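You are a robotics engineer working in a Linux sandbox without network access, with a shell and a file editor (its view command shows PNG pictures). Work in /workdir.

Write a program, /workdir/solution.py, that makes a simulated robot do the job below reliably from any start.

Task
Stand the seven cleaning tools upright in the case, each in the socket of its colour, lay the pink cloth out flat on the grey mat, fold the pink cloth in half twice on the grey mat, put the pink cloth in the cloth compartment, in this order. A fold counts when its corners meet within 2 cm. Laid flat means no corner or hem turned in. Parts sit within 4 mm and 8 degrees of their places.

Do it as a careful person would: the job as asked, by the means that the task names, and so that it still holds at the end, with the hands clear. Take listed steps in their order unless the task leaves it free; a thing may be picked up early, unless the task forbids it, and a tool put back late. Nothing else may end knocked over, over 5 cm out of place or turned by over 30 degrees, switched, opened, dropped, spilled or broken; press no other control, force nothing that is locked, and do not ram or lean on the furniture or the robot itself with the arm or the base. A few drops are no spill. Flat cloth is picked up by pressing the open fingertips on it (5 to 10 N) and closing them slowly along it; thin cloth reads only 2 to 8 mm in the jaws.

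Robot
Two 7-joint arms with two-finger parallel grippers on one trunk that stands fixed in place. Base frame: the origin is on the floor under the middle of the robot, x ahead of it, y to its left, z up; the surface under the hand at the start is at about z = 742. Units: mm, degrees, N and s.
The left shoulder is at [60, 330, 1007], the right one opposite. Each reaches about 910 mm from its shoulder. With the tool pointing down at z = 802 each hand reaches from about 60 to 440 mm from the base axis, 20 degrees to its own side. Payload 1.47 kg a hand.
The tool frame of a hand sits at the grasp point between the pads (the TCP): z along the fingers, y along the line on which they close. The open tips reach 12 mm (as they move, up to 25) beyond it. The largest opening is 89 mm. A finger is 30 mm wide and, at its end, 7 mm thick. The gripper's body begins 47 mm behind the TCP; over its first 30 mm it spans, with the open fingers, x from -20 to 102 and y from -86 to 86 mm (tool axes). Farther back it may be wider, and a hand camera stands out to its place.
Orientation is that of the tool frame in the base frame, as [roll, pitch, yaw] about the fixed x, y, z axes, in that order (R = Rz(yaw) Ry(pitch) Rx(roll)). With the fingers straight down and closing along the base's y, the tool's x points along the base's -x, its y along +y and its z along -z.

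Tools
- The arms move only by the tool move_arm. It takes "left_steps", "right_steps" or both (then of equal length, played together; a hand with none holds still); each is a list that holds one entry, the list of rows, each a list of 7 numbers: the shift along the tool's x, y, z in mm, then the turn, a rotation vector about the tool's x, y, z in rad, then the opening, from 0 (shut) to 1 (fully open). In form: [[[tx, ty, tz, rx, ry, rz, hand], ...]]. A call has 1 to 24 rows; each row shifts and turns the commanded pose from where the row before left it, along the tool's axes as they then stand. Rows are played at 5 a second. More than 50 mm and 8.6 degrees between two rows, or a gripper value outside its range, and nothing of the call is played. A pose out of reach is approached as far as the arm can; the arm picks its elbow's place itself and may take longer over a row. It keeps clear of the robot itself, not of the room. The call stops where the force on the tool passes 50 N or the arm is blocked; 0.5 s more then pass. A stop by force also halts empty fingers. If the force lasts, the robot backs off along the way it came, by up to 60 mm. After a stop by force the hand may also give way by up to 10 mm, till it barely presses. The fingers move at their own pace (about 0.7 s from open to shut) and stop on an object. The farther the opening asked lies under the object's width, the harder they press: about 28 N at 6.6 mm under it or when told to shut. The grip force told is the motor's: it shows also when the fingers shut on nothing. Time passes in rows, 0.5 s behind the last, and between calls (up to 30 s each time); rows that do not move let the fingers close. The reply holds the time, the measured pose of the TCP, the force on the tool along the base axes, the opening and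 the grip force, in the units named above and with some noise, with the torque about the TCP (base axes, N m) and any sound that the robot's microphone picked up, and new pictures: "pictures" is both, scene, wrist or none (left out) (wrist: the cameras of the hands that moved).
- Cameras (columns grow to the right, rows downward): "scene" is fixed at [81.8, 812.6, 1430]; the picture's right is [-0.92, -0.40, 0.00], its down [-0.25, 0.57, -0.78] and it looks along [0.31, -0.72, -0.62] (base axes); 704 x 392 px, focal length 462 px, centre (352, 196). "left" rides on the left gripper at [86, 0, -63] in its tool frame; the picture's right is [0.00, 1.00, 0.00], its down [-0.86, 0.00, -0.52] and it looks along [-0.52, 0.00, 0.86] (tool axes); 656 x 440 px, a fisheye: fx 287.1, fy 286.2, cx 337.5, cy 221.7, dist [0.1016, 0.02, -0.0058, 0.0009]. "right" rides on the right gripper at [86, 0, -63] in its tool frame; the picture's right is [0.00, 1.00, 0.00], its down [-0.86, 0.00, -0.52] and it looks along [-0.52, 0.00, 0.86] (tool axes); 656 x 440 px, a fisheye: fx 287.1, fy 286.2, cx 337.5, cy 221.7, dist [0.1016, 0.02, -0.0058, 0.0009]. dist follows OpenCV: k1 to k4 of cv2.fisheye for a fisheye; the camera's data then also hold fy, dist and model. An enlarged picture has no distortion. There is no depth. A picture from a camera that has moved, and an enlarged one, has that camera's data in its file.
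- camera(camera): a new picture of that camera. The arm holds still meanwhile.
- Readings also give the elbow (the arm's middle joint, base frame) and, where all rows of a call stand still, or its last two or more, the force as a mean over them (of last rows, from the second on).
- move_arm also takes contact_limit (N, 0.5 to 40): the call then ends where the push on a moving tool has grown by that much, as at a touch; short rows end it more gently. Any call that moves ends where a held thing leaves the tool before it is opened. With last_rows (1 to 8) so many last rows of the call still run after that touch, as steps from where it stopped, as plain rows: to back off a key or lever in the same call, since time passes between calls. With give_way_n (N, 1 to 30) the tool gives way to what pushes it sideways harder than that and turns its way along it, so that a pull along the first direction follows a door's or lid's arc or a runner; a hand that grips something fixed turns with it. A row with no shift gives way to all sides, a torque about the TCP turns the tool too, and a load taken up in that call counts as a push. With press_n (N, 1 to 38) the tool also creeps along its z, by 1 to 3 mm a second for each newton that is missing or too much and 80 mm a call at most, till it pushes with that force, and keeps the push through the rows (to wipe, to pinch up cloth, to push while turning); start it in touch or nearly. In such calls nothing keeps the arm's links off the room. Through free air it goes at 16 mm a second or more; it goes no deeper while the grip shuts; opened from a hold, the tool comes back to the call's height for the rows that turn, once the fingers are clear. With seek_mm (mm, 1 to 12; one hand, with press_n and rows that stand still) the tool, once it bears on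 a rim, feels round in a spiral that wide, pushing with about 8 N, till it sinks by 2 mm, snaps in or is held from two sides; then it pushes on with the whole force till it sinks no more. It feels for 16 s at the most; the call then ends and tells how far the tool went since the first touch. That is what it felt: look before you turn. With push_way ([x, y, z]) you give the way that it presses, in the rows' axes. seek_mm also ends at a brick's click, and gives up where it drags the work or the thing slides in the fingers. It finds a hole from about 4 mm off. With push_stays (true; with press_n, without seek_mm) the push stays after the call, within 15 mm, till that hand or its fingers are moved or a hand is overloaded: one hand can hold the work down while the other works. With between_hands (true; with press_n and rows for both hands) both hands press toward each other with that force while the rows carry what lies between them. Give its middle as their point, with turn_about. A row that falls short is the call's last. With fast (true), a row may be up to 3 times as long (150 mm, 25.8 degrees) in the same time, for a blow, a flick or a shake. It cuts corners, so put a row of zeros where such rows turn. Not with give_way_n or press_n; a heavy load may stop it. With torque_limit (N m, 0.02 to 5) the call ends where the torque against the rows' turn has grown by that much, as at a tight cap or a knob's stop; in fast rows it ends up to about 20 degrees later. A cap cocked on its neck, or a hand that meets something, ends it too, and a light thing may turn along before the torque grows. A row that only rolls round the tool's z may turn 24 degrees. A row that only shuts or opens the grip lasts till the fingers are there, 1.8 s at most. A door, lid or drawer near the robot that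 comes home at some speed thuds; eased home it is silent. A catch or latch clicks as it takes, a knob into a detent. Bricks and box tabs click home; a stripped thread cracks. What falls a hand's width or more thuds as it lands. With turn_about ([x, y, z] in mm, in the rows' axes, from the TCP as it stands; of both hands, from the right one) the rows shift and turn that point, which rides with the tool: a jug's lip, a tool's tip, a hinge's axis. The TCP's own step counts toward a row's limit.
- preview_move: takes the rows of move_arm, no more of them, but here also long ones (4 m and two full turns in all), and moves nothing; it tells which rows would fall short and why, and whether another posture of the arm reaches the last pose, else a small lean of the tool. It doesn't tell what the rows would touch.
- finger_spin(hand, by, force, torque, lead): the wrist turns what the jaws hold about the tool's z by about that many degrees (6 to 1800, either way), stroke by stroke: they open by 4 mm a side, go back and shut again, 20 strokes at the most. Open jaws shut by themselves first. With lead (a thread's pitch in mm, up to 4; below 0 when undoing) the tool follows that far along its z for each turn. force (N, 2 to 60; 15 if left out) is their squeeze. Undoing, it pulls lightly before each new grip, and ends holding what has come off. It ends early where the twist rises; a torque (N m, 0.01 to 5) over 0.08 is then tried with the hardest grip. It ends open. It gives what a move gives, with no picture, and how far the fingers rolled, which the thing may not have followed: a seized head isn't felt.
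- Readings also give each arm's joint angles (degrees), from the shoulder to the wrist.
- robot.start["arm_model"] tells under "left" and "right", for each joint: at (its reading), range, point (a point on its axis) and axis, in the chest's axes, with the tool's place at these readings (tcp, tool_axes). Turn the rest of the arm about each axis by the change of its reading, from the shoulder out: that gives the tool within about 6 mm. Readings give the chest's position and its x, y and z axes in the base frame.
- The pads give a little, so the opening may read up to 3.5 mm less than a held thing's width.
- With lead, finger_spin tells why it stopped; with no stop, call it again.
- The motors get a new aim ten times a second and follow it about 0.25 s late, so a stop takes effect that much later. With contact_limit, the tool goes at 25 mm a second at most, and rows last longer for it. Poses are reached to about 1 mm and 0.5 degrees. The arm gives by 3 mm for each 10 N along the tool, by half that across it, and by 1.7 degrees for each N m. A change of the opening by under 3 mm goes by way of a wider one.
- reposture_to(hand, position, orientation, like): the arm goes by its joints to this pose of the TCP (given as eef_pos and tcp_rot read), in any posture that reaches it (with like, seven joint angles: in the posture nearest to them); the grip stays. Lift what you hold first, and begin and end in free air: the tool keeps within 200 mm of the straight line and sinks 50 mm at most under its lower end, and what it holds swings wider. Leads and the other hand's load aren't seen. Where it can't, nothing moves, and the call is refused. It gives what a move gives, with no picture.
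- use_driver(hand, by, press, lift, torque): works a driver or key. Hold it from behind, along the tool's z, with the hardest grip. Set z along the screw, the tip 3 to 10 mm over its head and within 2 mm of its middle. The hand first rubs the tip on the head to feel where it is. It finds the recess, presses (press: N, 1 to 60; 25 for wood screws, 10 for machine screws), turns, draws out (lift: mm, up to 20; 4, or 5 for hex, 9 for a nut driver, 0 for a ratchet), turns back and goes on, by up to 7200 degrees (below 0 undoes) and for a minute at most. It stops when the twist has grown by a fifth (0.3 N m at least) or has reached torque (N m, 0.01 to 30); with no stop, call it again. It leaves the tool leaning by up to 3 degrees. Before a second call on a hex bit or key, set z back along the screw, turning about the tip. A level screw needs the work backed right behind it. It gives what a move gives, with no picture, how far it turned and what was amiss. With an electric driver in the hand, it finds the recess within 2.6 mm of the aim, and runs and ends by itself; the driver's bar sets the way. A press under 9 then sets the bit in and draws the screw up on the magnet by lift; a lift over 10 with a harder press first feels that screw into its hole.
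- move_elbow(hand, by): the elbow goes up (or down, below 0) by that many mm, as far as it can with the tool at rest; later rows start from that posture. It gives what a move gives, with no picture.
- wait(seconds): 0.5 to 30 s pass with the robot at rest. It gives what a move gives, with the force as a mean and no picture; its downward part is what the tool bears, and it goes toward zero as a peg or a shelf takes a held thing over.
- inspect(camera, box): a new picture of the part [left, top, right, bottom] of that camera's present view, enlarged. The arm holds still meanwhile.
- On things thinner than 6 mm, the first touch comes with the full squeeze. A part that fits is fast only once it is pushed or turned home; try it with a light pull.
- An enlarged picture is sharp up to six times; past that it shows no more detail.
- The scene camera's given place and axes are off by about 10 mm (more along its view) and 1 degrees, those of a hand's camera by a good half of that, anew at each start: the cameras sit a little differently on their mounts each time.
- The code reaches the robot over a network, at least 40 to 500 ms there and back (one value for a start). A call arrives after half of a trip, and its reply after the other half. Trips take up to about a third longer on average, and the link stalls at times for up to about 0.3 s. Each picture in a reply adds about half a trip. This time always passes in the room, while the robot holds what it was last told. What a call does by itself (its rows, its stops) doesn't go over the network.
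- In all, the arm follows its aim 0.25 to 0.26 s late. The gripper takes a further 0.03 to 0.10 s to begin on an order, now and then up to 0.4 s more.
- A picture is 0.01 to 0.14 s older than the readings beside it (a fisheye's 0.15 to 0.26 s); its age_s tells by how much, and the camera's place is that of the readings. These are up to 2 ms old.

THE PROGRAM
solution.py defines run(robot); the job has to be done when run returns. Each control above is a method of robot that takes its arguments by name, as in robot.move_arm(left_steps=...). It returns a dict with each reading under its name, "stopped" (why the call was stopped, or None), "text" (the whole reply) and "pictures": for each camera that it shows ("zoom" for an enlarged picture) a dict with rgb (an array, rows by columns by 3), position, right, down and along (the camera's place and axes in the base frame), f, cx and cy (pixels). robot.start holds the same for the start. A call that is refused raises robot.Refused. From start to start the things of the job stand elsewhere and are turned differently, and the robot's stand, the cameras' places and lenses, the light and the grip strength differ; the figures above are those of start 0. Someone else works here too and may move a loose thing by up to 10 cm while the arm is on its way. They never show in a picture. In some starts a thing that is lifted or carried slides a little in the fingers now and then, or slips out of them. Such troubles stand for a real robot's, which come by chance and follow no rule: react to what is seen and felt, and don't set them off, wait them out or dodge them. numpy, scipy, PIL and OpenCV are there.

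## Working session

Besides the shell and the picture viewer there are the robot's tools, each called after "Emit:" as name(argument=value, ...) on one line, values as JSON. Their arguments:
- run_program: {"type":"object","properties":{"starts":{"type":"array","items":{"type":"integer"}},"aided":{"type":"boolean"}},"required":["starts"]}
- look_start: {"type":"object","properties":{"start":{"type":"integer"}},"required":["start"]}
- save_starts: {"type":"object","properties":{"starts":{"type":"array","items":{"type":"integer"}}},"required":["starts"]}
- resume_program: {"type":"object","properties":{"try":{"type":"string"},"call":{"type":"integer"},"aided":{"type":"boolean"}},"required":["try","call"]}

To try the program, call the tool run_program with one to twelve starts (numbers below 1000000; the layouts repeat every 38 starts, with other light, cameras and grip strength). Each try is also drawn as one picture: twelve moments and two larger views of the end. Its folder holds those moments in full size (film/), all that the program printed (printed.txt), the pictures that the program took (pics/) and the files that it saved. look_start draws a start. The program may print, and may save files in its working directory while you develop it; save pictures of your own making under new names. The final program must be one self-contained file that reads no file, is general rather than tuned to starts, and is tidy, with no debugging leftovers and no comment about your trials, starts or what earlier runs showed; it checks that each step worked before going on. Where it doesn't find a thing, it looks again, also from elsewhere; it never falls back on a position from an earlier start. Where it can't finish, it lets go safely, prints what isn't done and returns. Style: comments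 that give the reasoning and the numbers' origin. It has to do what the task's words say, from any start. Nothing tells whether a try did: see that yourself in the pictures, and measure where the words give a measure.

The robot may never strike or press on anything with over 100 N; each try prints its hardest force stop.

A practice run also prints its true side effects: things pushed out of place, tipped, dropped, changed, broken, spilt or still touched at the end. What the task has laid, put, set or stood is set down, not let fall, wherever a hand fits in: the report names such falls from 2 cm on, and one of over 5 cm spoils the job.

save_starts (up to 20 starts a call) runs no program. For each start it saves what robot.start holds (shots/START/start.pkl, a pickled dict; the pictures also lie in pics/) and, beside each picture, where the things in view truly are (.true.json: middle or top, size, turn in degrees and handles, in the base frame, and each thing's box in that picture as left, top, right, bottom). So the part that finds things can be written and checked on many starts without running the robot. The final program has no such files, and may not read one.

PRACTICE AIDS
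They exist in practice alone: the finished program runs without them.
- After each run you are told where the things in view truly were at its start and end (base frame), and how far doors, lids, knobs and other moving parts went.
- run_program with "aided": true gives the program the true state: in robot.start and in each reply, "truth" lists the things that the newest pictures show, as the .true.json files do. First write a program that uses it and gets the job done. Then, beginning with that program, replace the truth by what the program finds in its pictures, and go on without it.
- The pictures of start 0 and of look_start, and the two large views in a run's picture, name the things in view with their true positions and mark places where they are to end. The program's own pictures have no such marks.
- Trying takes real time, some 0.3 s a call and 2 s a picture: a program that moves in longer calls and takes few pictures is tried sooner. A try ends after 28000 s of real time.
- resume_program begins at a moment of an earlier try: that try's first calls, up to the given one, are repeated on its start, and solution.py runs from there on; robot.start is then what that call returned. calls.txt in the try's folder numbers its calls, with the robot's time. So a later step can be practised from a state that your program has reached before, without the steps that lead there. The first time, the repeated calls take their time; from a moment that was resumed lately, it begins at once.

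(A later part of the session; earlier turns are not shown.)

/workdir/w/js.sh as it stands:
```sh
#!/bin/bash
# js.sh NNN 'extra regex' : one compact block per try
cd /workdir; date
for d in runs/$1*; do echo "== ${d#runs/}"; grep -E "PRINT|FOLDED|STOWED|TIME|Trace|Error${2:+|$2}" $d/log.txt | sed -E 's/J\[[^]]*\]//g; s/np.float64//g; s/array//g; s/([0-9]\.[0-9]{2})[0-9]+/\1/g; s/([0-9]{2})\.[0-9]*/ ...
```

Emit:
run_program(starts=[1,4,7,9,20,22,27,34,2,6], aided=true)

```text
start 1: the program ran to its end; ended at 431 s after 209 calls; force stops 0; side effects: none; picture: runs/062_start1/film.png
truly, at the start (base frame, mm): black kit case middle [655.0, 244.0, 755.0], turned -17.0 degrees; blue screen spray middle [418.0, 184.0, 788.0], turned -10.0 degrees; red air duster middle [422.0, 253.0, 792.0], turned 133.0 degrees; purple dropper bottle middle [390.0, 127.0, 779.0], turned -93.0 degrees; yellow keyboard brush middle [484.0, 425.0, 783.0], turned -102.0 degrees; green gel pot middle [546.0, 432.0, 768.0], turned 121.0 degrees; orange swab tube middle [404.0, 461.0, 782.0], turned -68.0 degrees; teal lens pen middle [373.0, 388.0, 778.0], turned 64.0 degrees; pink cloth middle [525.0, -115.0, 762.0], its own corners [[452.0, -50.0, 761.0], [508.0, -105.0, 743.0], [482.0, -160.0, 745.0], [592.0, -44.0, 743.0]], 28% lying open; grey mat top [560.0, -105.0, 742.0], turned -90.0 degrees; cloth compartment top [707.0, 227.0, 746.0], turned -17.0 degrees
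truly, at the end (base frame, mm): black kit case middle [655.0, 244.0, 755.0], turned -17.0 degrees; blue screen spray middle [418.0, 184.0, 788.0], turned -10.0 degrees; red air duster middle [422.0, 253.0, 792.0], turned 133.0 degrees; purple dropper bottle middle [390.0, 127.0, 779.0], turned -93.0 degrees; yellow keyboard brush middle [484.0, 425.0, 783.0], turned -102.0 degrees; green gel pot middle [546.0, 432.0, 768.0], turned 121.0 degrees; orange swab tube middle [404.0, 461.0, 782.0], turned -68.0 degrees; teal lens pen middle [373.0, 388.0, 778.0], turned 64.0 degrees; pink cloth middle [582.0, -101.0, 746.0], its own corners [[452.0, -238.0, 743.0], [658.0, -216.0, 743.0], [663.0, 33.0, 743.0], [465.0, 15.0, 759.0]], 81% lying open; grey mat top [560.0, -105.0, 742.0], turned -90.0 degrees; cloth compartment top [707.0, 227.0, 746.0], turned -17.0 degrees

start 4: the program ran to its end; ended at 418 s after 236 calls; force stops 0; side effects: none; picture: runs/062_start4/film.png
truly, at the start (base frame, mm): black kit case middle [718.0, 302.0, 755.0], turned 44.0 degrees; blue screen spray middle [492.0, 196.0, 788.0], turned 156.0 degrees; red air duster middle [598.0, 531.0, 792.0], turned 18.0 degrees; purple dropper bottle middle [480.0, 323.0, 779.0], turned -3.0 degrees; yellow keyboard brush middle [434.0, 333.0, 783.0], turned -75.0 degrees; green gel pot middle [496.0, 499.0, 768.0], turned 178.0 degrees; orange swab tube middle [497.0, 370.0, 782.0], turned 173.0 degrees; teal lens pen middle [446.0, 446.0, 778.0], turned 94.0 degrees; pink cloth middle [662.0, -2.0, 762.0], its own corners [[577.0, 43.0, 750.0], [634.0, -9.0, 743.0], [624.0, -56.0, 754.0], [714.0, 90.0, 743.0]], 24% lying open; grey mat top [610.0, -55.0, 742.0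], turned -90.0 degrees; cloth compartment top [757.0, 340.0, 746.0], turned 44.0 degrees
truly, at the end (base frame, mm): black kit case middle [718.0, 302.0, 755.0], turned 44.0 degrees; blue screen spray middle [492.0, 196.0, 788.0], turned 156.0 degrees; red air duster middle [598.0, 531.0, 792.0], turned 18.0 degrees; purple dropper bottle middle [480.0, 323.0, 779.0], turned -3.0 degrees; yellow keyboard brush middle [434.0, 333.0, 783.0], turned -75.0 degrees; green gel pot middle [496.0, 499.0, 768.0], turned 178.0 degrees; orange swab tube middle [497.0, 370.0, 782.0], turned 173.0 degrees; teal lens pen middle [446.0, 446.0, 778.0], turned 94.0 degrees; pink cloth middle [656.0, -38.0, 745.0], its own corners [[541.0, 106.0, 752.0], [535.0, -155.0, 753.0], [709.0, -182.0, 746.0], [717.0, 94.0, 744.0]], 77% lying open; grey mat top [610.0, -55.0, 742.0], turned -90.0 degrees; cloth compartment top [757.0, 340.0, 746.0], turned 44.0 degrees; light switch rocker middle [936.0, -230.0, 1143.0], turned to 7.0 degrees (shut -7.0, open 7.0)
truly, parts that move: light switch rocker turns from -7 (shut) to 7 (open) degrees: 7 at the start, 7 to 7 on the way, 7 at the end

start 7: the program ran to its end; ended at 403 s after 193 calls; force stops 0; side effects: none; picture: runs/062_start7/film.png
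truly, at the start (base frame, mm): black kit case middle [618.0, 244.0, 755.0], turned -94.0 degrees; blue screen spray middle [405.0, 447.0, 788.0], turned 42.0 degrees; red air duster middle [441.0, 161.0, 792.0], turned -107.0 degrees; purple dropper bottle middle [427.0, 94.0, 779.0], turned -81.0 degrees; yellow keyboard brush middle [385.0, 283.0, 783.0], turned -88.0 degrees; green gel pot middle [462.0, 235.0, 768.0], turned 141.0 degrees; orange swab tube middle [383.0, 205.0, 782.0], turned 174.0 degrees; teal lens pen middle [472.0, 94.0, 778.0], turned 41.0 degrees; pink cloth middle [587.0, -113.0, 760.0], its own corners [[494.0, -69.0, 757.0], [564.0, -99.0, 743.0], [570.0, -166.0, 765.0], [652.0, -12.0, 743.0]], 32% lying open; grey mat top [560.0, -155.0, 742.0], turned -90.0 degrees; cloth compartment top [615.0, 189.0, 746.0], turned -94.0 degrees
truly, at the end (base frame, mm): black kit case middle [618.0, 244.0, 755.0], turned -94.0 degrees; blue screen spray middle [405.0, 447.0, 788.0], turned 42.0 degrees; red air duster middle [441.0, 161.0, 792.0], turned -107.0 degrees; purple dropper bottle middle [427.0, 94.0, 779.0], turned -81.0 degrees; yellow keyboard brush middle [385.0, 283.0, 783.0], turned -88.0 degrees; green gel pot middle [462.0, 235.0, 768.0], turned 141.0 degrees; orange swab tube middle [383.0, 205.0, 782.0], turned 174.0 degrees; teal lens pen middle [472.0, 94.0, 778.0], turned 41.0 degrees; pink cloth middle [577.0, -163.0, 744.0], its own corners [[719.0, -40.0, 756.0], [454.0, -22.0, 751.0], [436.0, -289.0, 743.0], [707.0, -309.0, 743.0]], 97% lying open; grey mat top [560.0, -155.0, 742.0], turned -90.0 degrees; cloth compartment top [615.0, 189.0, 746.0], turned -94.0 degrees; teal t-shirt middle [388.0, 836.0, 784.0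], its own corners (two of the hem, then the upper outer ends) [[295.0, 828.0, 744.0], [399.0, 855.0, 742.0], [308.0, 708.0, 752.0], [320.0, 896.0, 741.0]], the middle of its top edge [499.0, 804.0, 744.0], 12% lying open; light switch rocker middle [886.0, -330.0, 1143.0], turned to 7.0 degrees (shut -7.0, open 7.0)
truly, parts that move: light switch rocker turns from -7 (shut) to 7 (open) degrees: 7 at the start, 7 to 7 on the way, 7 at the end

start 9: the program ran to its end; ended at 451 s after 225 calls; force stops 0; side effects: none; picture: runs/062_start9/film.png
truly, at the start (base frame, mm): black kit case middle [580.0, 220.0, 755.0], turned -75.0 degrees; blue screen spray middle [399.0, 236.0, 788.0], turned -19.0 degrees; red air duster middle [461.0, 443.0, 792.0], turned 116.0 degrees; purple dropper bottle middle [333.0, 117.0, 779.0], turned -136.0 degrees; yellow keyboard brush middle [421.0, 291.0, 783.0], turned -114.0 degrees; green gel pot middle [369.0, 367.0, 768.0], turned 124.0 degrees; orange swab tube middle [402.0, 175.0, 782.0], turned 165.0 degrees; teal lens pen middle [400.0, 84.0, 778.0], turned 121.0 degrees; pink cloth middle [501.0, -100.0, 762.0], its own corners [[445.0, -28.0, 758.0], [492.0, -93.0, 743.0], [451.0, -143.0, 754.0], [560.0, -18.0, 743.0]], 26% lying open; grey mat top [510.0, -155.0, 742.0], turned -90.0 degrees; cloth compartment top [595.0, 167.0, 746.0], turned -75.0 degrees
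truly, at the end (base frame, mm): black kit case middle [580.0, 220.0, 755.0], turned -75.0 degrees; blue screen spray middle [399.0, 236.0, 788.0], turned -19.0 degrees; red air duster middle [461.0, 443.0, 792.0], turned 116.0 degrees; purple dropper bottle middle [333.0, 117.0, 779.0], turned -136.0 degrees; yellow keyboard brush middle [421.0, 291.0, 783.0], turned -114.0 degrees; green gel pot middle [369.0, 367.0, 768.0], turned 124.0 degrees; orange swab tube middle [402.0, 175.0, 782.0], turned 165.0 degrees; teal lens pen middle [400.0, 84.0, 778.0], turned 121.0 degrees; pink cloth middle [466.0, -187.0, 755.0], its own corners [[454.0, -81.0, 743.0], [442.0, -104.0, 755.0], [412.0, -181.0, 744.0], [447.0, -161.0, 743.0]], 29% lying open; grey mat top [510.0, -155.0, 742.0], turned -90.0 degrees; cloth compartment top [595.0, 167.0, 746.0], turned -75.0 degrees; light switch rocker middle [836.0, -330.0, 1143.0], turned to 7.0 degrees (shut -7.0, open 7.0)
truly, parts that move: light switch rocker turns from -7 (shut) to 7 (open) degrees: 7 at the start, 7 to 7 on the way, 7 at the end

start 20: the program ran to its end; ended at 404 s after 211 calls; force stops 0; side effects: kit cloth is still touched; picture: runs/062_start20/film.png
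truly, at the start (base frame, mm): black kit case middle [595.0, 301.0, 755.0], turned -83.0 degrees; blue screen spray middle [421.0, 372.0, 788.0], turned 165.0 degrees; red air duster middle [411.0, 81.0, 792.0], turned 168.0 degrees; purple dropper bottle middle [338.0, 266.0, 779.0], turned -152.0 degrees; yellow keyboard brush middle [366.0, 358.0, 783.0], turned -117.0 degrees; green gel pot middle [330.0, 411.0, 768.0], turned -79.0 degrees; orange swab tube middle [399.0, 422.0, 782.0], turned -84.0 degrees; teal lens pen middle [401.0, 143.0, 778.0], turned -138.0 degrees; pink cloth middle [499.0, -134.0, 761.0], its own corners [[475.0, -40.0, 752.0], [491.0, -126.0, 743.0], [444.0, -161.0, 743.0], [577.0, -92.0, 744.0]], 24% lying open; grey mat top [510.0, -155.0, 742.0], turned -90.0 degrees; cloth compartment top [602.0, 247.0, 746.0], turned -83.0 degrees; light switch rocker middle [836.0, -330.0, 1143.0], turned to 7.0 degrees (shut -7.0, open 7.0)
truly, at the end (base frame, mm): black kit case middle [595.0, 301.0, 755.0], turned -83.0 degrees; blue screen spray middle [421.0, 372.0, 788.0], turned 165.0 degrees; red air duster middle [411.0, 81.0, 792.0], turned 168.0 degrees; purple dropper bottle middle [338.0, 266.0, 779.0], turned -152.0 degrees; yellow keyboard brush middle [366.0, 358.0, 783.0], turned -117.0 degrees; green gel pot middle [330.0, 411.0, 768.0], turned -79.0 degrees; orange swab tube middle [399.0, 422.0, 782.0], turned -84.0 degrees; teal lens pen middle [401.0, 143.0, 778.0], turned -138.0 degrees; pink cloth middle [437.0, -161.0, 760.0], its own corners [[491.0, -238.0, 743.0], [515.0, -273.0, 744.0], [378.0, -54.0, 756.0], [446.0, -60.0, 745.0]], 30% lying open; grey mat top [510.0, -155.0, 742.0], turned -90.0 degrees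; cloth compartment top [602.0, 247.0, 746.0], turned -83.0 degrees
truly, parts that move: light switch rocker turns from -7 (shut) to 7 (open) degrees: 7 at the start, 7 to 7 on the way, 7 at the end

start 22: the program ran to its end; ended at 402 s after 214 calls; force stops 0; side effects: none; picture: runs/062_start22/film.png
truly, at the start (base frame, mm): black kit case middle [748.0, 220.0, 755.0], turned 12.0 degrees; blue screen spray middle [466.0, 206.0, 788.0], turned -58.0 degrees; red air duster middle [613.0, 378.0, 792.0], turned 85.0 degrees; purple dropper bottle middle [470.0, 378.0, 779.0], turned 137.0 degrees; yellow keyboard brush middle [520.0, 229.0, 783.0], turned -53.0 degrees; green gel pot middle [457.0, 457.0, 768.0], turned 148.0 degrees; orange swab tube middle [481.0, 85.0, 782.0], turned -151.0 degrees; teal lens pen middle [554.0, 402.0, 778.0], turned -142.0 degrees; pink cloth middle [583.0, -103.0, 762.0], its own corners [[494.0, -73.0, 752.0], [556.0, -118.0, 743.0], [572.0, -158.0, 754.0], [605.0, 0.0, 743.0]], 25% lying open; grey mat top [610.0, -155.0, 742.0], turned -90.0 degrees; cloth compartment top [802.0, 232.0, 746.0], turned 12.0 degrees
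truly, at the end (base frame, mm): black kit case middle [748.0, 220.0, 755.0], turned 12.0 degrees; blue screen spray middle [466.0, 206.0, 788.0], turned -58.0 degrees; red air duster middle [613.0, 378.0, 792.0], turned 85.0 degrees; purple dropper bottle middle [470.0, 378.0, 779.0], turned 137.0 degrees; yellow keyboard brush middle [520.0, 229.0, 783.0], turned -53.0 degrees; green gel pot middle [457.0, 457.0, 768.0], turned 148.0 degrees; orange swab tube middle [481.0, 85.0, 782.0], turned -151.0 degrees; teal lens pen middle [554.0, 402.0, 778.0], turned -142.0 degrees; pink cloth middle [606.0, -133.0, 754.0], its own corners [[716.0, -207.0, 743.0], [585.0, -115.0, 749.0], [508.0, 2.0, 748.0], [619.0, -237.0, 743.0]], 36% lying open; grey mat top [610.0, -155.0, 742.0], turned -90.0 degrees; cloth compartment top [802.0, 232.0, 746.0], turned 12.0 degrees; light switch rocker middle [936.0, -330.0, 1143.0], turned to 7.0 degrees (shut -7.0, open 7.0); teal t-shirt middle [438.0, 836.0, 784.0], its own corners (two of the hem, then the upper outer ends) [[345.0, 828.0, 744.0], [449.0, 855.0, 742.0], [358.0, 708.0, 752.0], [370.0, 896.0, 741.0]], the middle of its top edge [549.0, 804.0, 744.0], 12% lying open
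truly, parts that move: light switch rocker turns from -7 (shut) to 7 (open) degrees: 7 at the start, 7 to 7 on the way, 7 at the end

start 27: the program ran to its end; ended at 428 s after 208 calls; force stops 0; side effects: none; picture: runs/062_start27/film.png
truly, at the start (base frame, mm): black kit case middle [733.0, 371.0, 755.0], turned 97.0 degrees; blue screen spray middle [535.0, 478.0, 788.0], turned 108.0 degrees; red air duster middle [572.0, 226.0, 792.0], turned -95.0 degrees; purple dropper bottle middle [572.0, 314.0, 779.0], turned -171.0 degrees; yellow keyboard brush middle [520.0, 380.0, 783.0], turned -73.0 degrees; green gel pot middle [506.0, 314.0, 768.0], turned 175.0 degrees; orange swab tube middle [476.0, 245.0, 782.0], turned 89.0 degrees; teal lens pen middle [514.0, 164.0, 778.0], turned -9.0 degrees; pink cloth middle [589.0, -171.0, 765.0], its own corners [[535.0, -96.0, 760.0], [574.0, -154.0, 743.0], [561.0, -210.0, 744.0], [644.0, -94.0, 743.0]], 26% lying open; grey mat top [610.0, -105.0, 742.0], turned -90.0 degrees; cloth compartment top [726.0, 425.0, 746.0], turned 97.0 degrees
truly, at the end (base frame, mm): black kit case middle [733.0, 371.0, 755.0], turned 97.0 degrees; blue screen spray middle [535.0, 478.0, 788.0], turned 108.0 degrees; red air duster middle [572.0, 226.0, 792.0], turned -95.0 degrees; purple dropper bottle middle [572.0, 314.0, 779.0], turned -171.0 degrees; yellow keyboard brush middle [520.0, 380.0, 783.0], turned -73.0 degrees; green gel pot middle [506.0, 314.0, 768.0], turned 175.0 degrees; orange swab tube middle [476.0, 245.0, 782.0], turned 89.0 degrees; teal lens pen middle [514.0, 164.0, 778.0], turned -9.0 degrees; pink cloth middle [581.0, -89.0, 746.0], its own corners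 [[703.0, 55.0, 747.0], [450.0, 17.0, 749.0], [484.0, -231.0, 743.0], [716.0, -215.0, 753.0]], 85% lying open; grey mat top [610.0, -105.0, 742.0], turned -90.0 degrees; cloth compartment top [726.0, 425.0, 746.0], turned 97.0 degrees

start 34: the program ran to its end; ended at 476 s after 235 calls; force stops 0; side effects: none; picture: runs/062_start34/film.png
truly, at the start (base frame, mm): black kit case middle [567.0, 186.0, 755.0], turned 16.0 degrees; blue screen spray middle [556.0, 417.0, 788.0], turned -69.0 degrees; red air duster middle [351.0, 394.0, 792.0], turned -154.0 degrees; purple dropper bottle middle [362.0, 148.0, 779.0], turned -159.0 degrees; yellow keyboard brush middle [412.0, 353.0, 783.0], turned -110.0 degrees; green gel pot middle [449.0, 433.0, 768.0], turned 152.0 degrees; orange swab tube middle [311.0, 117.0, 782.0], turned -117.0 degrees; teal lens pen middle [321.0, 238.0, 778.0], turned 50.0 degrees; pink cloth middle [526.0, -104.0, 762.0], its own corners [[477.0, -30.0, 753.0], [516.0, -92.0, 743.0], [469.0, -133.0, 754.0], [602.0, -35.0, 743.0]], 26% lying open; grey mat top [510.0, -155.0, 742.0], turned -90.0 degrees; cloth compartment top [619.0, 201.0, 746.0], turned 16.0 degrees
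truly, at the end (base frame, mm): black kit case middle [567.0, 186.0, 755.0], turned 16.0 degrees; blue screen spray middle [556.0, 417.0, 788.0], turned -69.0 degrees; red air duster middle [351.0, 394.0, 792.0], turned -154.0 degrees; purple dropper bottle middle [362.0, 148.0, 779.0], turned -159.0 degrees; yellow keyboard brush middle [412.0, 353.0, 783.0], turned -110.0 degrees; green gel pot middle [449.0, 433.0, 768.0], turned 152.0 degrees; orange swab tube middle [311.0, 117.0, 782.0], turned -117.0 degrees; teal lens pen middle [321.0, 238.0, 778.0], turned 50.0 degrees; pink cloth middle [557.0, -133.0, 747.0], its own corners [[654.0, -270.0, 747.0], [616.0, -12.0, 764.0], [637.0, -10.0, 746.0], [422.0, -176.0, 743.0]], 54% lying open; grey mat top [510.0, -155.0, 742.0], turned -90.0 degrees; cloth compartment top [619.0, 201.0, 746.0], turned 16.0 degrees; light switch rocker middle [836.0, -330.0, 1143.0], turned to 7.0 degrees (shut -7.0, open 7.0)
truly, parts that move: light switch rocker turns from -7 (shut) to 7 (open) degrees: 7 at the start, 7 to 7 on the way, 7 at the end

start 2: the program ran to its end; ended at 462 s after 234 calls; force stops 0; side effects: none; picture: runs/062_start2/film.png
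truly, at the start (base frame, mm): black kit case middle [669.0, 285.0, 755.0], turned 95.0 degrees; blue screen spray middle [388.0, 422.0, 788.0], turned 140.0 degrees; red air duster middle [393.0, 69.0, 792.0], turned -86.0 degrees; purple dropper bottle middle [438.0, 153.0, 779.0], turned 37.0 degrees; yellow keyboard brush middle [468.0, 254.0, 783.0], turned -109.0 degrees; green gel pot middle [459.0, 370.0, 768.0], turned 162.0 degrees; orange swab tube middle [512.0, 222.0, 782.0], turned 167.0 degrees; teal lens pen middle [386.0, 183.0, 778.0], turned 171.0 degrees; pink cloth middle [533.0, -195.0, 762.0], its own corners [[459.0, -138.0, 757.0], [520.0, -186.0, 743.0], [504.0, -253.0, 762.0], [578.0, -103.0, 743.0]], 29% lying open; grey mat top [510.0, -155.0, 742.0], turned -90.0 degrees; cloth compartment top [663.0, 340.0, 746.0], turned 95.0 degrees
truly, at the end (base frame, mm): black kit case middle [669.0, 285.0, 755.0], turned 95.0 degrees; blue screen spray middle [388.0, 422.0, 788.0], turned 140.0 degrees; red air duster middle [393.0, 69.0, 792.0], turned -86.0 degrees; purple dropper bottle middle [438.0, 153.0, 779.0], turned 37.0 degrees; yellow keyboard brush middle [468.0, 254.0, 783.0], turned -109.0 degrees; green gel pot middle [459.0, 370.0, 768.0], turned 162.0 degrees; orange swab tube middle [512.0, 222.0, 782.0], turned 167.0 degrees; teal lens pen middle [386.0, 183.0, 778.0], turned 171.0 degrees; pink cloth middle [474.0, -172.0, 755.0], its own corners [[486.0, -56.0, 746.0], [455.0, -87.0, 744.0], [397.0, -158.0, 746.0], [436.0, -171.0, 750.0]], 32% lying open; grey mat top [510.0, -155.0, 742.0], turned -90.0 degrees; cloth compartment top [663.0, 340.0, 746.0], turned 95.0 degrees; teal t-shirt middle [338.0, 836.0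, 784.0], its own corners (two of the hem, then the upper outer ends) [[245.0, 828.0, 744.0], [349.0, 855.0, 742.0], [258.0, 708.0, 752.0], [270.0, 896.0, 741.0]], the middle of its top edge [449.0, 804.0, 744.0], 12% lying open; light switch rocker middle [836.0, -330.0, 1143.0], turned to 7.0 degrees (shut -7.0, open 7.0)
truly, parts that move: light switch rocker turns from -7 (shut) to 7 (open) degrees: 7 at the start, 7 to 7 on the way, 7 at the end

start 6: the program ran to its end; ended at 439 s after 210 calls; force stops 0; side effects: none; picture: runs/062_start6/film.png
truly, at the start (base frame, mm): black kit case middle [642.0, 361.0, 755.0], turned -20.0 degrees; blue screen spray middle [555.0, 175.0, 788.0], turned -56.0 degrees; red air duster middle [409.0, 535.0, 792.0], turned -123.0 degrees; purple dropper bottle middle [426.0, 171.0, 779.0], turned 4.0 degrees; yellow keyboard brush middle [403.0, 286.0, 783.0], turned -91.0 degrees; green gel pot middle [480.0, 541.0, 768.0], turned 90.0 degrees; orange swab tube middle [367.0, 194.0, 782.0], turned 66.0 degrees; teal lens pen middle [360.0, 439.0, 778.0], turned -130.0 degrees; pink cloth middle [530.0, -26.0, 762.0], its own corners [[474.0, 36.0, 759.0], [523.0, -14.0, 743.0], [469.0, -57.0, 746.0], [604.0, 40.0, 743.0]], 24% lying open; grey mat top [510.0, -55.0, 742.0], turned -90.0 degrees; cloth compartment top [693.0, 342.0, 746.0], turned -20.0 degrees; light switch rocker middle [836.0, -230.0, 1143.0], turned to 7.0 degrees (shut -7.0, open 7.0)
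truly, at the end (base frame, mm): black kit case middle [642.0, 361.0, 755.0], turned -20.0 degrees; blue screen spray middle [555.0, 175.0, 788.0], turned -56.0 degrees; red air duster middle [409.0, 535.0, 792.0], turned -123.0 degrees; purple dropper bottle middle [426.0, 171.0, 779.0], turned 4.0 degrees; yellow keyboard brush middle [403.0, 286.0, 783.0], turned -91.0 degrees; green gel pot middle [480.0, 541.0, 768.0], turned 90.0 degrees; orange swab tube middle [367.0, 194.0, 782.0], turned 66.0 degrees; teal lens pen middle [360.0, 439.0, 778.0], turned -130.0 degrees; pink cloth middle [536.0, -59.0, 745.0], its own corners [[664.0, -197.0, 750.0], [669.0, 71.0, 747.0], [410.0, 81.0, 756.0], [407.0, -191.0, 743.0]], 91% lying open; grey mat top [510.0, -55.0, 742.0], turned -90.0 degrees; cloth compartment top [693.0, 342.0, 746.0], turned -20.0 degrees; light switch rocker middle [836.0, -230.0, 1143.0], turned to 7.0 degrees (shut -7.0, open 7.0)
truly, parts that move: light switch rocker turns from -7 (shut) to 7 (open) degrees: 7 at the start, 7 to 7 on the way, 7 at the end
```

```bash
cd /workdir; W=130 w/js.sh 062 'flat\?|folded\?|bare|anchor|taut|pull'
```

```text
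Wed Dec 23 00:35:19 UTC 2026
== 062_start1
[57] flat? 0.28 [75 149 215 167] [2.6 15 17 22]
[70] anchor R 1 [546 -53]
[100] taut 300 284
[120] taut 245 214
[134] flat? 0.71 [180 243 257 259] [1.4 16 5 9.6]
[134] pull 174 65
[151] flat? 0.91 [230 278 290 262] [24 20 6.1 12]
[151] pull -11 40
[168] flat? 0.89 [216 269 277 287] [15 6.5 3.8 3.7]
[196] taut 227 235
[209] flat? 0.82 [219 278 235 270] [3 1.5 5.1 10]
[209] TIME
== 062_start2
[60] flat? 0.3 [179 92 164 211] [11 20 11 37]
[73] anchor R 1 [540 -128]
[103] taut 300 296
[123] taut 245 224
[137] flat? 0.94 [274 277 244 274] [16 2.6 2.9 0.1]
[137] pull 179 60
[154] flat? 1.01 [277 278 278 273] [6.2 0.2 1.9 2.3]
[154] Setback: there is no room to pull the cloth smooth
[161] flat? 1.01 [277 279 278 273] [6 0.1 2 2.4]
[179] FOLDED max 29 [[108,-144,9],[124,131,3],[98,145,4],[113,-128,12]] top 19
[185] folded? 1 [283 139 288 140] [0.3 3.3 3 9.5]
[194] bare 2.5 0.0
[201] bare 9.12 0.0
[208] bare 16 0.75
[215] bare 20 3.5
[228] FOLDED max 91 [[87,-79,4],[108,-41,2],[146,42,4],[105,45,8]] top 41
[234] folded? 2 [144 168 125 209] [25 26 15 8.9]
[234] flat? 0.32 [144 168 125 209] [25 26 15 8.9]
[234] TIME
== 062_start20
[56] flat? 0.24 [163 67 155 207] [10 10 3.9 30]
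[69] anchor R -1 [580 -135]
[78] Setback: stopped in row 4 (R hand): the held thing L the tool; the commanded pose is now the measured one
[87] flat? 0.24 [163 69 154 208] [9.7 11 7.5 31]
[100] anchor R -1 [451 -171]
[118] Setback: the cloth is not where it was laid
[131] flat? 0.19 [122 118 181 97] [15 14 23 4.2]
[144] anchor R -1 [480 -258]
[173] taut 300 213
[189] flat? 0.33 [124 185 120 254] [3.2 17 19 0.6]
[202] anchor R 1 [493 -142]
[211] TIME
== 062_start22
[57] flat? 0.26 [153 205 179 65] [13 6.5 26 5.1]
[71] anchor R 1 [572 -32]
[102] taut 300 252
[123] taut 245 219
[136] flat? 0.76 [220 242 244 250] [1.4 0.4 10 1]
[136] pull 179 75
[153] flat? 0.9 [265 242 277 260] [1.8 1.4 8.5 4.8]
[153] pull -2.44 15
[170] flat? 0.93 [276 240 276 269] [7.3 0.4 7.7 3]
[197] taut 226 240
[200] Setback: the cloth is not between the fingers
[214] flat? 0.36 [161 301 185 108] [5.2 4.8 7.6 5.9]
[214] TIME
== 062_start27
[57] flat? 0.27 [161 78 162 199] [10 16 3.5 30]
[71] anchor R 1 [603 -113]
[100] taut 300 275
[120] taut 245 231
[134] flat? 0.79 [241 241 241 256] [15 1.4 3.7 11]
[134] pull 178 70
[151] flat? 0.97 [251 265 287 281] [10 1.8 0.6 13]
[151] pull -2.19 50
[168] flat? 0.99 [262 276 276 278] [6.1 1.5 1.3 0.4]
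[195] taut 250 252
[208] flat? 0.87 [239 273 230 279] [3.4 1.4 0.7 8.6]
[208] TIME
== 062_start34
[57] flat? 0.26 [178 108 130 185] [7.2 12 15 31]
[70] anchor R 1 [560 -46]
[101] taut 300 288
[122] taut 245 220
[135] flat? 0.86 [246 273 235 267] [12 0.1 2.6 3.2]
[135] pull 179 50
[152] flat? 1 [272 279 277 273] [7.1 0.6 0.9 4.3]
[152] pull 0.35 50
[170] flat? 1.01 [275 275 277 279] [2.8 2.4 0.2 1]
[188] FOLDED max 31 [[113,-142,11],[106,133,14],[134,126,4],[114,-149,1]] top 23
[195] folded? 1 [278 127 280 158] [5.3 3.1 8.2 8.7]
[195] flat? 0.52 [278 127 280 158] [5.3 3.1 8.2 8.7]
[222] taut 242 242
[235] flat? 0.54 [228 333 184 163] [42 15 38 28]
[235] TIME
== 062_start4
[57] flat? 0.26 [109 139 188 134] [17 7.2 15 4.2]
[70] anchor L 1 [674 65]
[104] taut 300 287
[125] taut 245 221
[138] flat? 0.84 [251 257 230 273] [10 1.3 6 3.1]
[138] Setback: there is no room to pull the cloth smooth
[145] flat? 0.85 [252 257 230 274] [10 1.4 6 3.1]
[145] pull 176 20
[162] flat? 0.85 [239 271 230 275] [10 0.2 5.4 3.4]
[189] taut 228 237
[202] flat? 0.75 [202 282 204 276] [9 2.7 9.4 1.4]
[202] pull -2.54 30
[219] flat? 0.79 [215 277 211 280] [9.7 0.1 2.2 1.3]
[219] pull 177 50
[236] flat? 0.79 [223 271 207 277] [11 2.6 1.2 1.9]
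[236] TIME
== 062_start6
[58] flat? 0.25 [182 77 143 191] [12 11 5.4 29]
[71] anchor R 1 [559 32]
[102] taut 300 268
[123] taut 245 224
[136] flat? 0.74 [207 274 221 247] [3.2 4.4 3.2 4.7]
[136] pull 173 60
[153] flat? 0.92 [247 277 270 264] [6 1.5 1.5 0.8]
[153] pull -5.97 55
[170] flat? 0.95 [236 276 278 280] [5.9 0.6 0.6 2.2]
[197] taut 234 233
[210] flat? 0.94 [257 278 253 274] [6.7 2.7 3.9 1]
[210] TIME
== 062_start7
[57] flat? 0.33 [164 81 198 206] [15 12 1.7 17]
[71] anchor R 1 [612 -33]
[102] taut 300 294
[122] taut 245 192
[135] flat? 0.5 [77 255 266 270] [2.6 0.6 8.1 22]
[162] taut 215 237
[175] flat? 0.86 [239 282 247 255] [7.7 6.8 6.7 13]
[175] pull 175 70
[193] flat? 0.99 [274 278 264 274] [3.9 2.6 0.9 6.1]
[193] TIME
== 062_start9
[57] flat? 0.26 [159 205 166 61] [17 9.3 29 17]
[70] anchor R 1 [521 -40]
[100] taut 300 274
[121] taut 245 219
[134] flat? 0.86 [247 275 231 260] [0.9 3.7 4.6 5.7]
[134] pull 179 60
[151] flat? 0.99 [270 277 272 273] [1.5 0.4 0.3 1]
[169] FOLDED max 23 [[106,-138,8],[109,136,13],[132,129,12],[118,-146,1]] top 15
[176] folded? 1 [282 137 280 152] [4.7 2.6 4 6.3]
[185] bare 9.5 1.5
[192] bare 8.88 1.5
[199] bare 9 1.5
[206] bare 9.25 1.5
[219] FOLDED max 108 [[109,-50,1],[114,-24,13],[123,58,2],[95,29,1]] top 40
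[225] folded? 2 [154 149 120 185] [21 25 4 6.8]
[225] flat? 0.3 [154 149 120 185] [21 25 4 6.8]
[225] TIME
```

```bash
cd /workdir; R=runs/062_start; python3 w/mont.py 5 320 ${R}1/o0{109,134,151,168,209}.png ${R}22/o0{112,136,153,170,214}.png ${R}27/o0{109,134,151,168,208}.png ${R}6/o0{112,136,153,170,210}.png 2>&1 | tail -1; ls ${R}1/o*png ${R}22/o*png ${R}27/o*png ${R}6/o*png | tr '\n' ' ' | sed 's/runs.062_start//g'
```

```text
FileNotFoundError: [Errno 2] No such file or directory: 'runs/062_start6/o0112.png'
1/o0057.png 1/o0061.png 1/o0088.png 1/o0109.png 1/o0134.png 1/o0151.png 1/o0168.png 1/o0172.png 1/o0209.png 22/o0057.png 22/o0061.png 22/o0090.png 22/o0112.png 22/o0136.png 22/o0153.png 22/o0170.png 22/o0174.png 22/o0214.png 27/o0057.png 27/o0061.png 27/o0089.png 27/o0109.png 27/o0134.png 27/o0151.png 27/o0168.png 27/o0172.png 27/o0208.png 6/o0058.png 6/o0062.png 6/o0089.png 6/o0111.png 6/o0136.png 6/o0153.png 6/o0170.png 6/o0174.png 6/o0210.png 
```

```bash
cd /workdir; R=runs/062_start; python3 w/mont.py 5 380 ${R}1/o0{109,134,151,168,209}.png ${R}22/o0{112,136,153,170,214}.png ${R}27/o0{109,134,151,168,208}.png ${R}6/o0{111,136,153,170,210}.png 2>&1 | tail -1
```

```text
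(no output)
```

View /workdir/w/a.png

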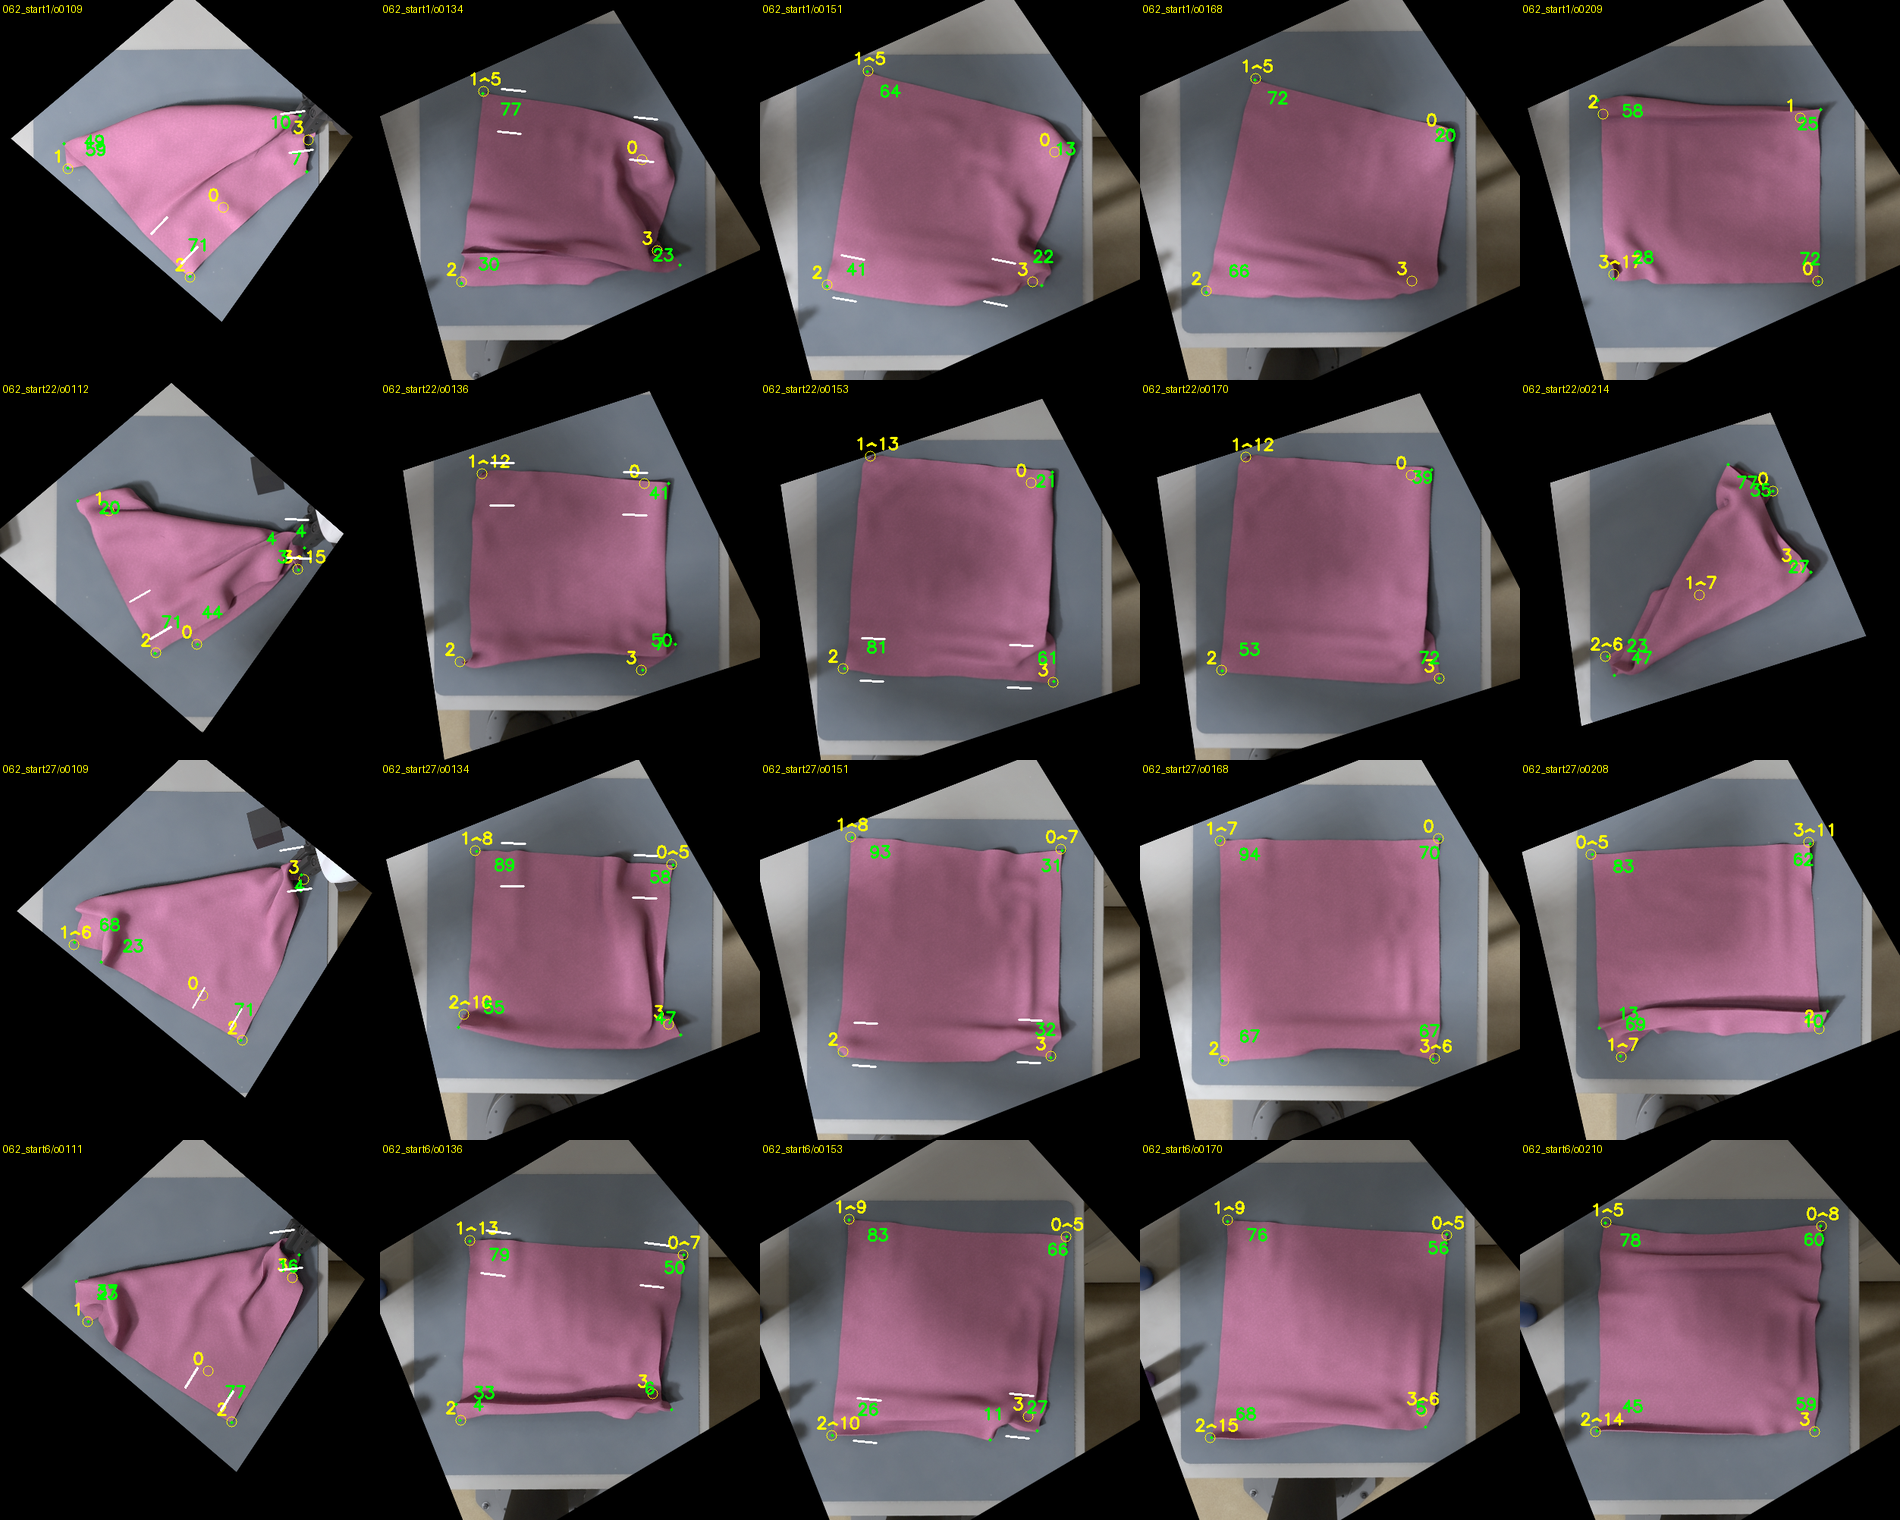

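```bash
cd /workdir; R=runs/062_start; ls ${R}2/[ost]*png ${R}34/[os]*png ${R}9/[os]*png | tr '\n' ' ' | sed 's/runs.062_start//g'; grep -h hang ${R}{2,34,9}/log.txt | cut -c1-150; python3 w/mont.py 4 400 ${R}2/o0{137,161}.png ${R}2/s0175.png ${R}2/o0185.png ${R}34/o0{135,170}.png ${R}34/s0184.png ${R}34/o0195.png ${R}9/o0{134,151}.png ${R}9/s0165.png ${R}9/o0176.png
```

```text
2/o0060.png 2/o0064.png 2/o0092.png 2/o0112.png 2/o0137.png 2/o0154.png 2/o0161.png 2/o0185.png 2/o0234.png 2/s0087.png 2/s0104.png 2/s0124.png 2/s0174.png 2/s0222.png 34/o0057.png 34/o0061.png 34/o0088.png 34/o0111.png 34/o0135.png 34/o0152.png 34/o0170.png 34/o0195.png 34/o0199.png 34/o0235.png 34/s0083.png 34/s0102.png 34/s0123.png 34/s0183.png 34/s0223.png 9/o0057.png 9/o0061.png 9/o0088.png 9/o0109.png 9/o0134.png 9/o0151.png 9/o0176.png 9/o0225.png 9/s0083.png 9/s0101.png 9/s0122.png 9/s0164.png 9/s0213.png [87 153s] hang max 101 [[434, 15, 165], [457, -41, 83], [478, 2, 161], [426, 21, 330]] top 386.0
[102 196s]   . e_arm 20 {'contact_limit': 2} 8r L [427.1  -7.3 996.5] F[-0.1 -1.6  0. ] g2.2/22 J[-79   3 118 116   8  57 -54] R [ 405.6 -317.1  996.4
[104 196s] hang max 59 [[202, 36, 68], [196, -142, 181], [223, -16, 88], [226, 168, 185]] top 248.0
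[122 238s]   . e_arm 18 {'contact_limit': 2} 5r L [ 635.6  -35.5 1001.2] F[ 0.7 -2.   0. ] g2.6/22 J[-130  -47  136   54   42   85  -75] R [ 633.8 -27
[124 239s] hang max 0 [[197, -136, 30], [222, 120, 24], [210, 126, 220], [197, -137, 191]] top 250.0
[174 346s] hang max 31 [[200, -142, 26], [212, 131, 18], [193, 147, 38], [197, -124, 27]] top 155.0
[222 436s] hang max 106 [[212, -85, 47], [217, -26, 29], [134, 35, 1], [104, 48, 13]] top 158.0
[83 146s] hang max 116 [[393, 12, 166], [451, 7, 56], [495, -43, 161], [439, 13, 344]] top 381.0
[100 191s]   . e_arm 20 {'contact_limit': 2} 7r L [391.5 -11.9 996.7] F[ 0.7 -1.9  0.7] g2.5/28 J[ 35  -6   6 121  12  57 -54] R [ 405.5 -314.8  995.7
[102 192s] hang max 98 [[191, -5, 102], [236, -158, 188], [265, 22, 43], [232, 157, 206]] top 239.0
[121 238s]   . e_arm 18 {'contact_limit': 2} 7r L [ 634.9  -38.2 1001.1] F[ 0.1 -1.2 -0.2] g2.2/28 J[ 24  41   9  55   4  78 -60] R [ 635.6 -272.7 100
[123 239s] hang max 0 [[236, -139, 21], [228, 120, 19], [211, 123, 208], [192, -124, 210]] top 248.0
[183 374s] hang max 31 [[215, -138, 33], [212, 134, 27], [197, 128, 1], [209, -138, 20]] top 148.0
[221 448s]   . e_arm 14 {'contact_limit': 2} 5r L [ 382.4  -15.6 1002.8] F[ 0.4 -1.1  0.3] g4.3/28 J[ 32  -6  10 120  13  59 -58] R [ 382.5 -272.2 100
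[223 448s] hang max 44 [[197, 132, 221], [215, -126, 250], [205, -139, 209], [184, 35, 46]] top 250.0
[83 148s] hang max 114 [[413, 25, 167], [517, -13, 86], [482, 30, 186], [426, 22, 349]] top 392.0
[99 192s]   . e_arm 21 {'contact_limit': 2} 7r L [390.6 -20.8 996.1] F[-0.7 -2.2 -0.5] g2.6/28 J[ 29  -5  14 120  12  57 -54] R [ 408.7 -309.   995.7]
[101 193s] hang max 62 [[234, 3, 104], [237, -141, 186], [274, 36, 69], [234, 159, 207]] top 252.0
[120 235s]   . e_arm 21 {'contact_limit': 2} 8r L [ 631.4  -40.4 1000.4] F[ 0.1 -0.5 -0.1] g10.4/26 J[ 21  41  16  57   0  76 -57] R [ 631.2 -274.3 10
[122 236s] hang max 0 [[209, -139, 28], [197, 111, 27], [212, 121, 204], [191, -136, 216]] top 246.0
[164 333s] hang max 40 [[216, -136, 31], [212, 134, 29], [206, 130, 3], [178, -139, 18]] top 150.0
[213 424s] hang max 118 [[186, -54, 33], [234, -30, 30], [113, 34, 1], [91, 22, 5]] top 157.0Traceback (most recent call last):
  File "/workdir/w/mont.py", line 24, in <module>
    mont([f for s in sys.argv[3:] for f in expand(s)],'w/a.png',int(sys.argv[1]),int(sys.argv[2]))
    ~~~~^^^^^^^^^^^^^^^^^^^^^^^^^^^^^^^^^^^^^^^^^^^^^^^^^^^^^^^^^^^^^^^^^^^^^^^^^^^^^^^^^^^^^^^^^^
  File "/workdir/w/mont.py", line 5, in mont
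    ims=[Image.open(f).convert('RGB') for f in files]
         ~~~~~~~~~~^^^
    fp = builtins.open(filename, "rb")
FileNotFoundError: [Errno 2] No such file or directory: 'runs/062_start2/s0175.png'
```

```bash
cd /workdir; R=runs/062_start; python3 w/mont.py 5 380 ${R}2/s0124.png ${R}2/o0{137,161}.png ${R}2/s0174.png ${R}2/o0185.png ${R}34/s0123.png ${R}34/o0{135,170}.png ${R}34/s0183.png ${R}34/o0195.png ${R}9/s0122.png ${R}9/o0{134,151}.png ${R}9/s0164.png ${R}9/o0176.png
```

```text
(no output)
```

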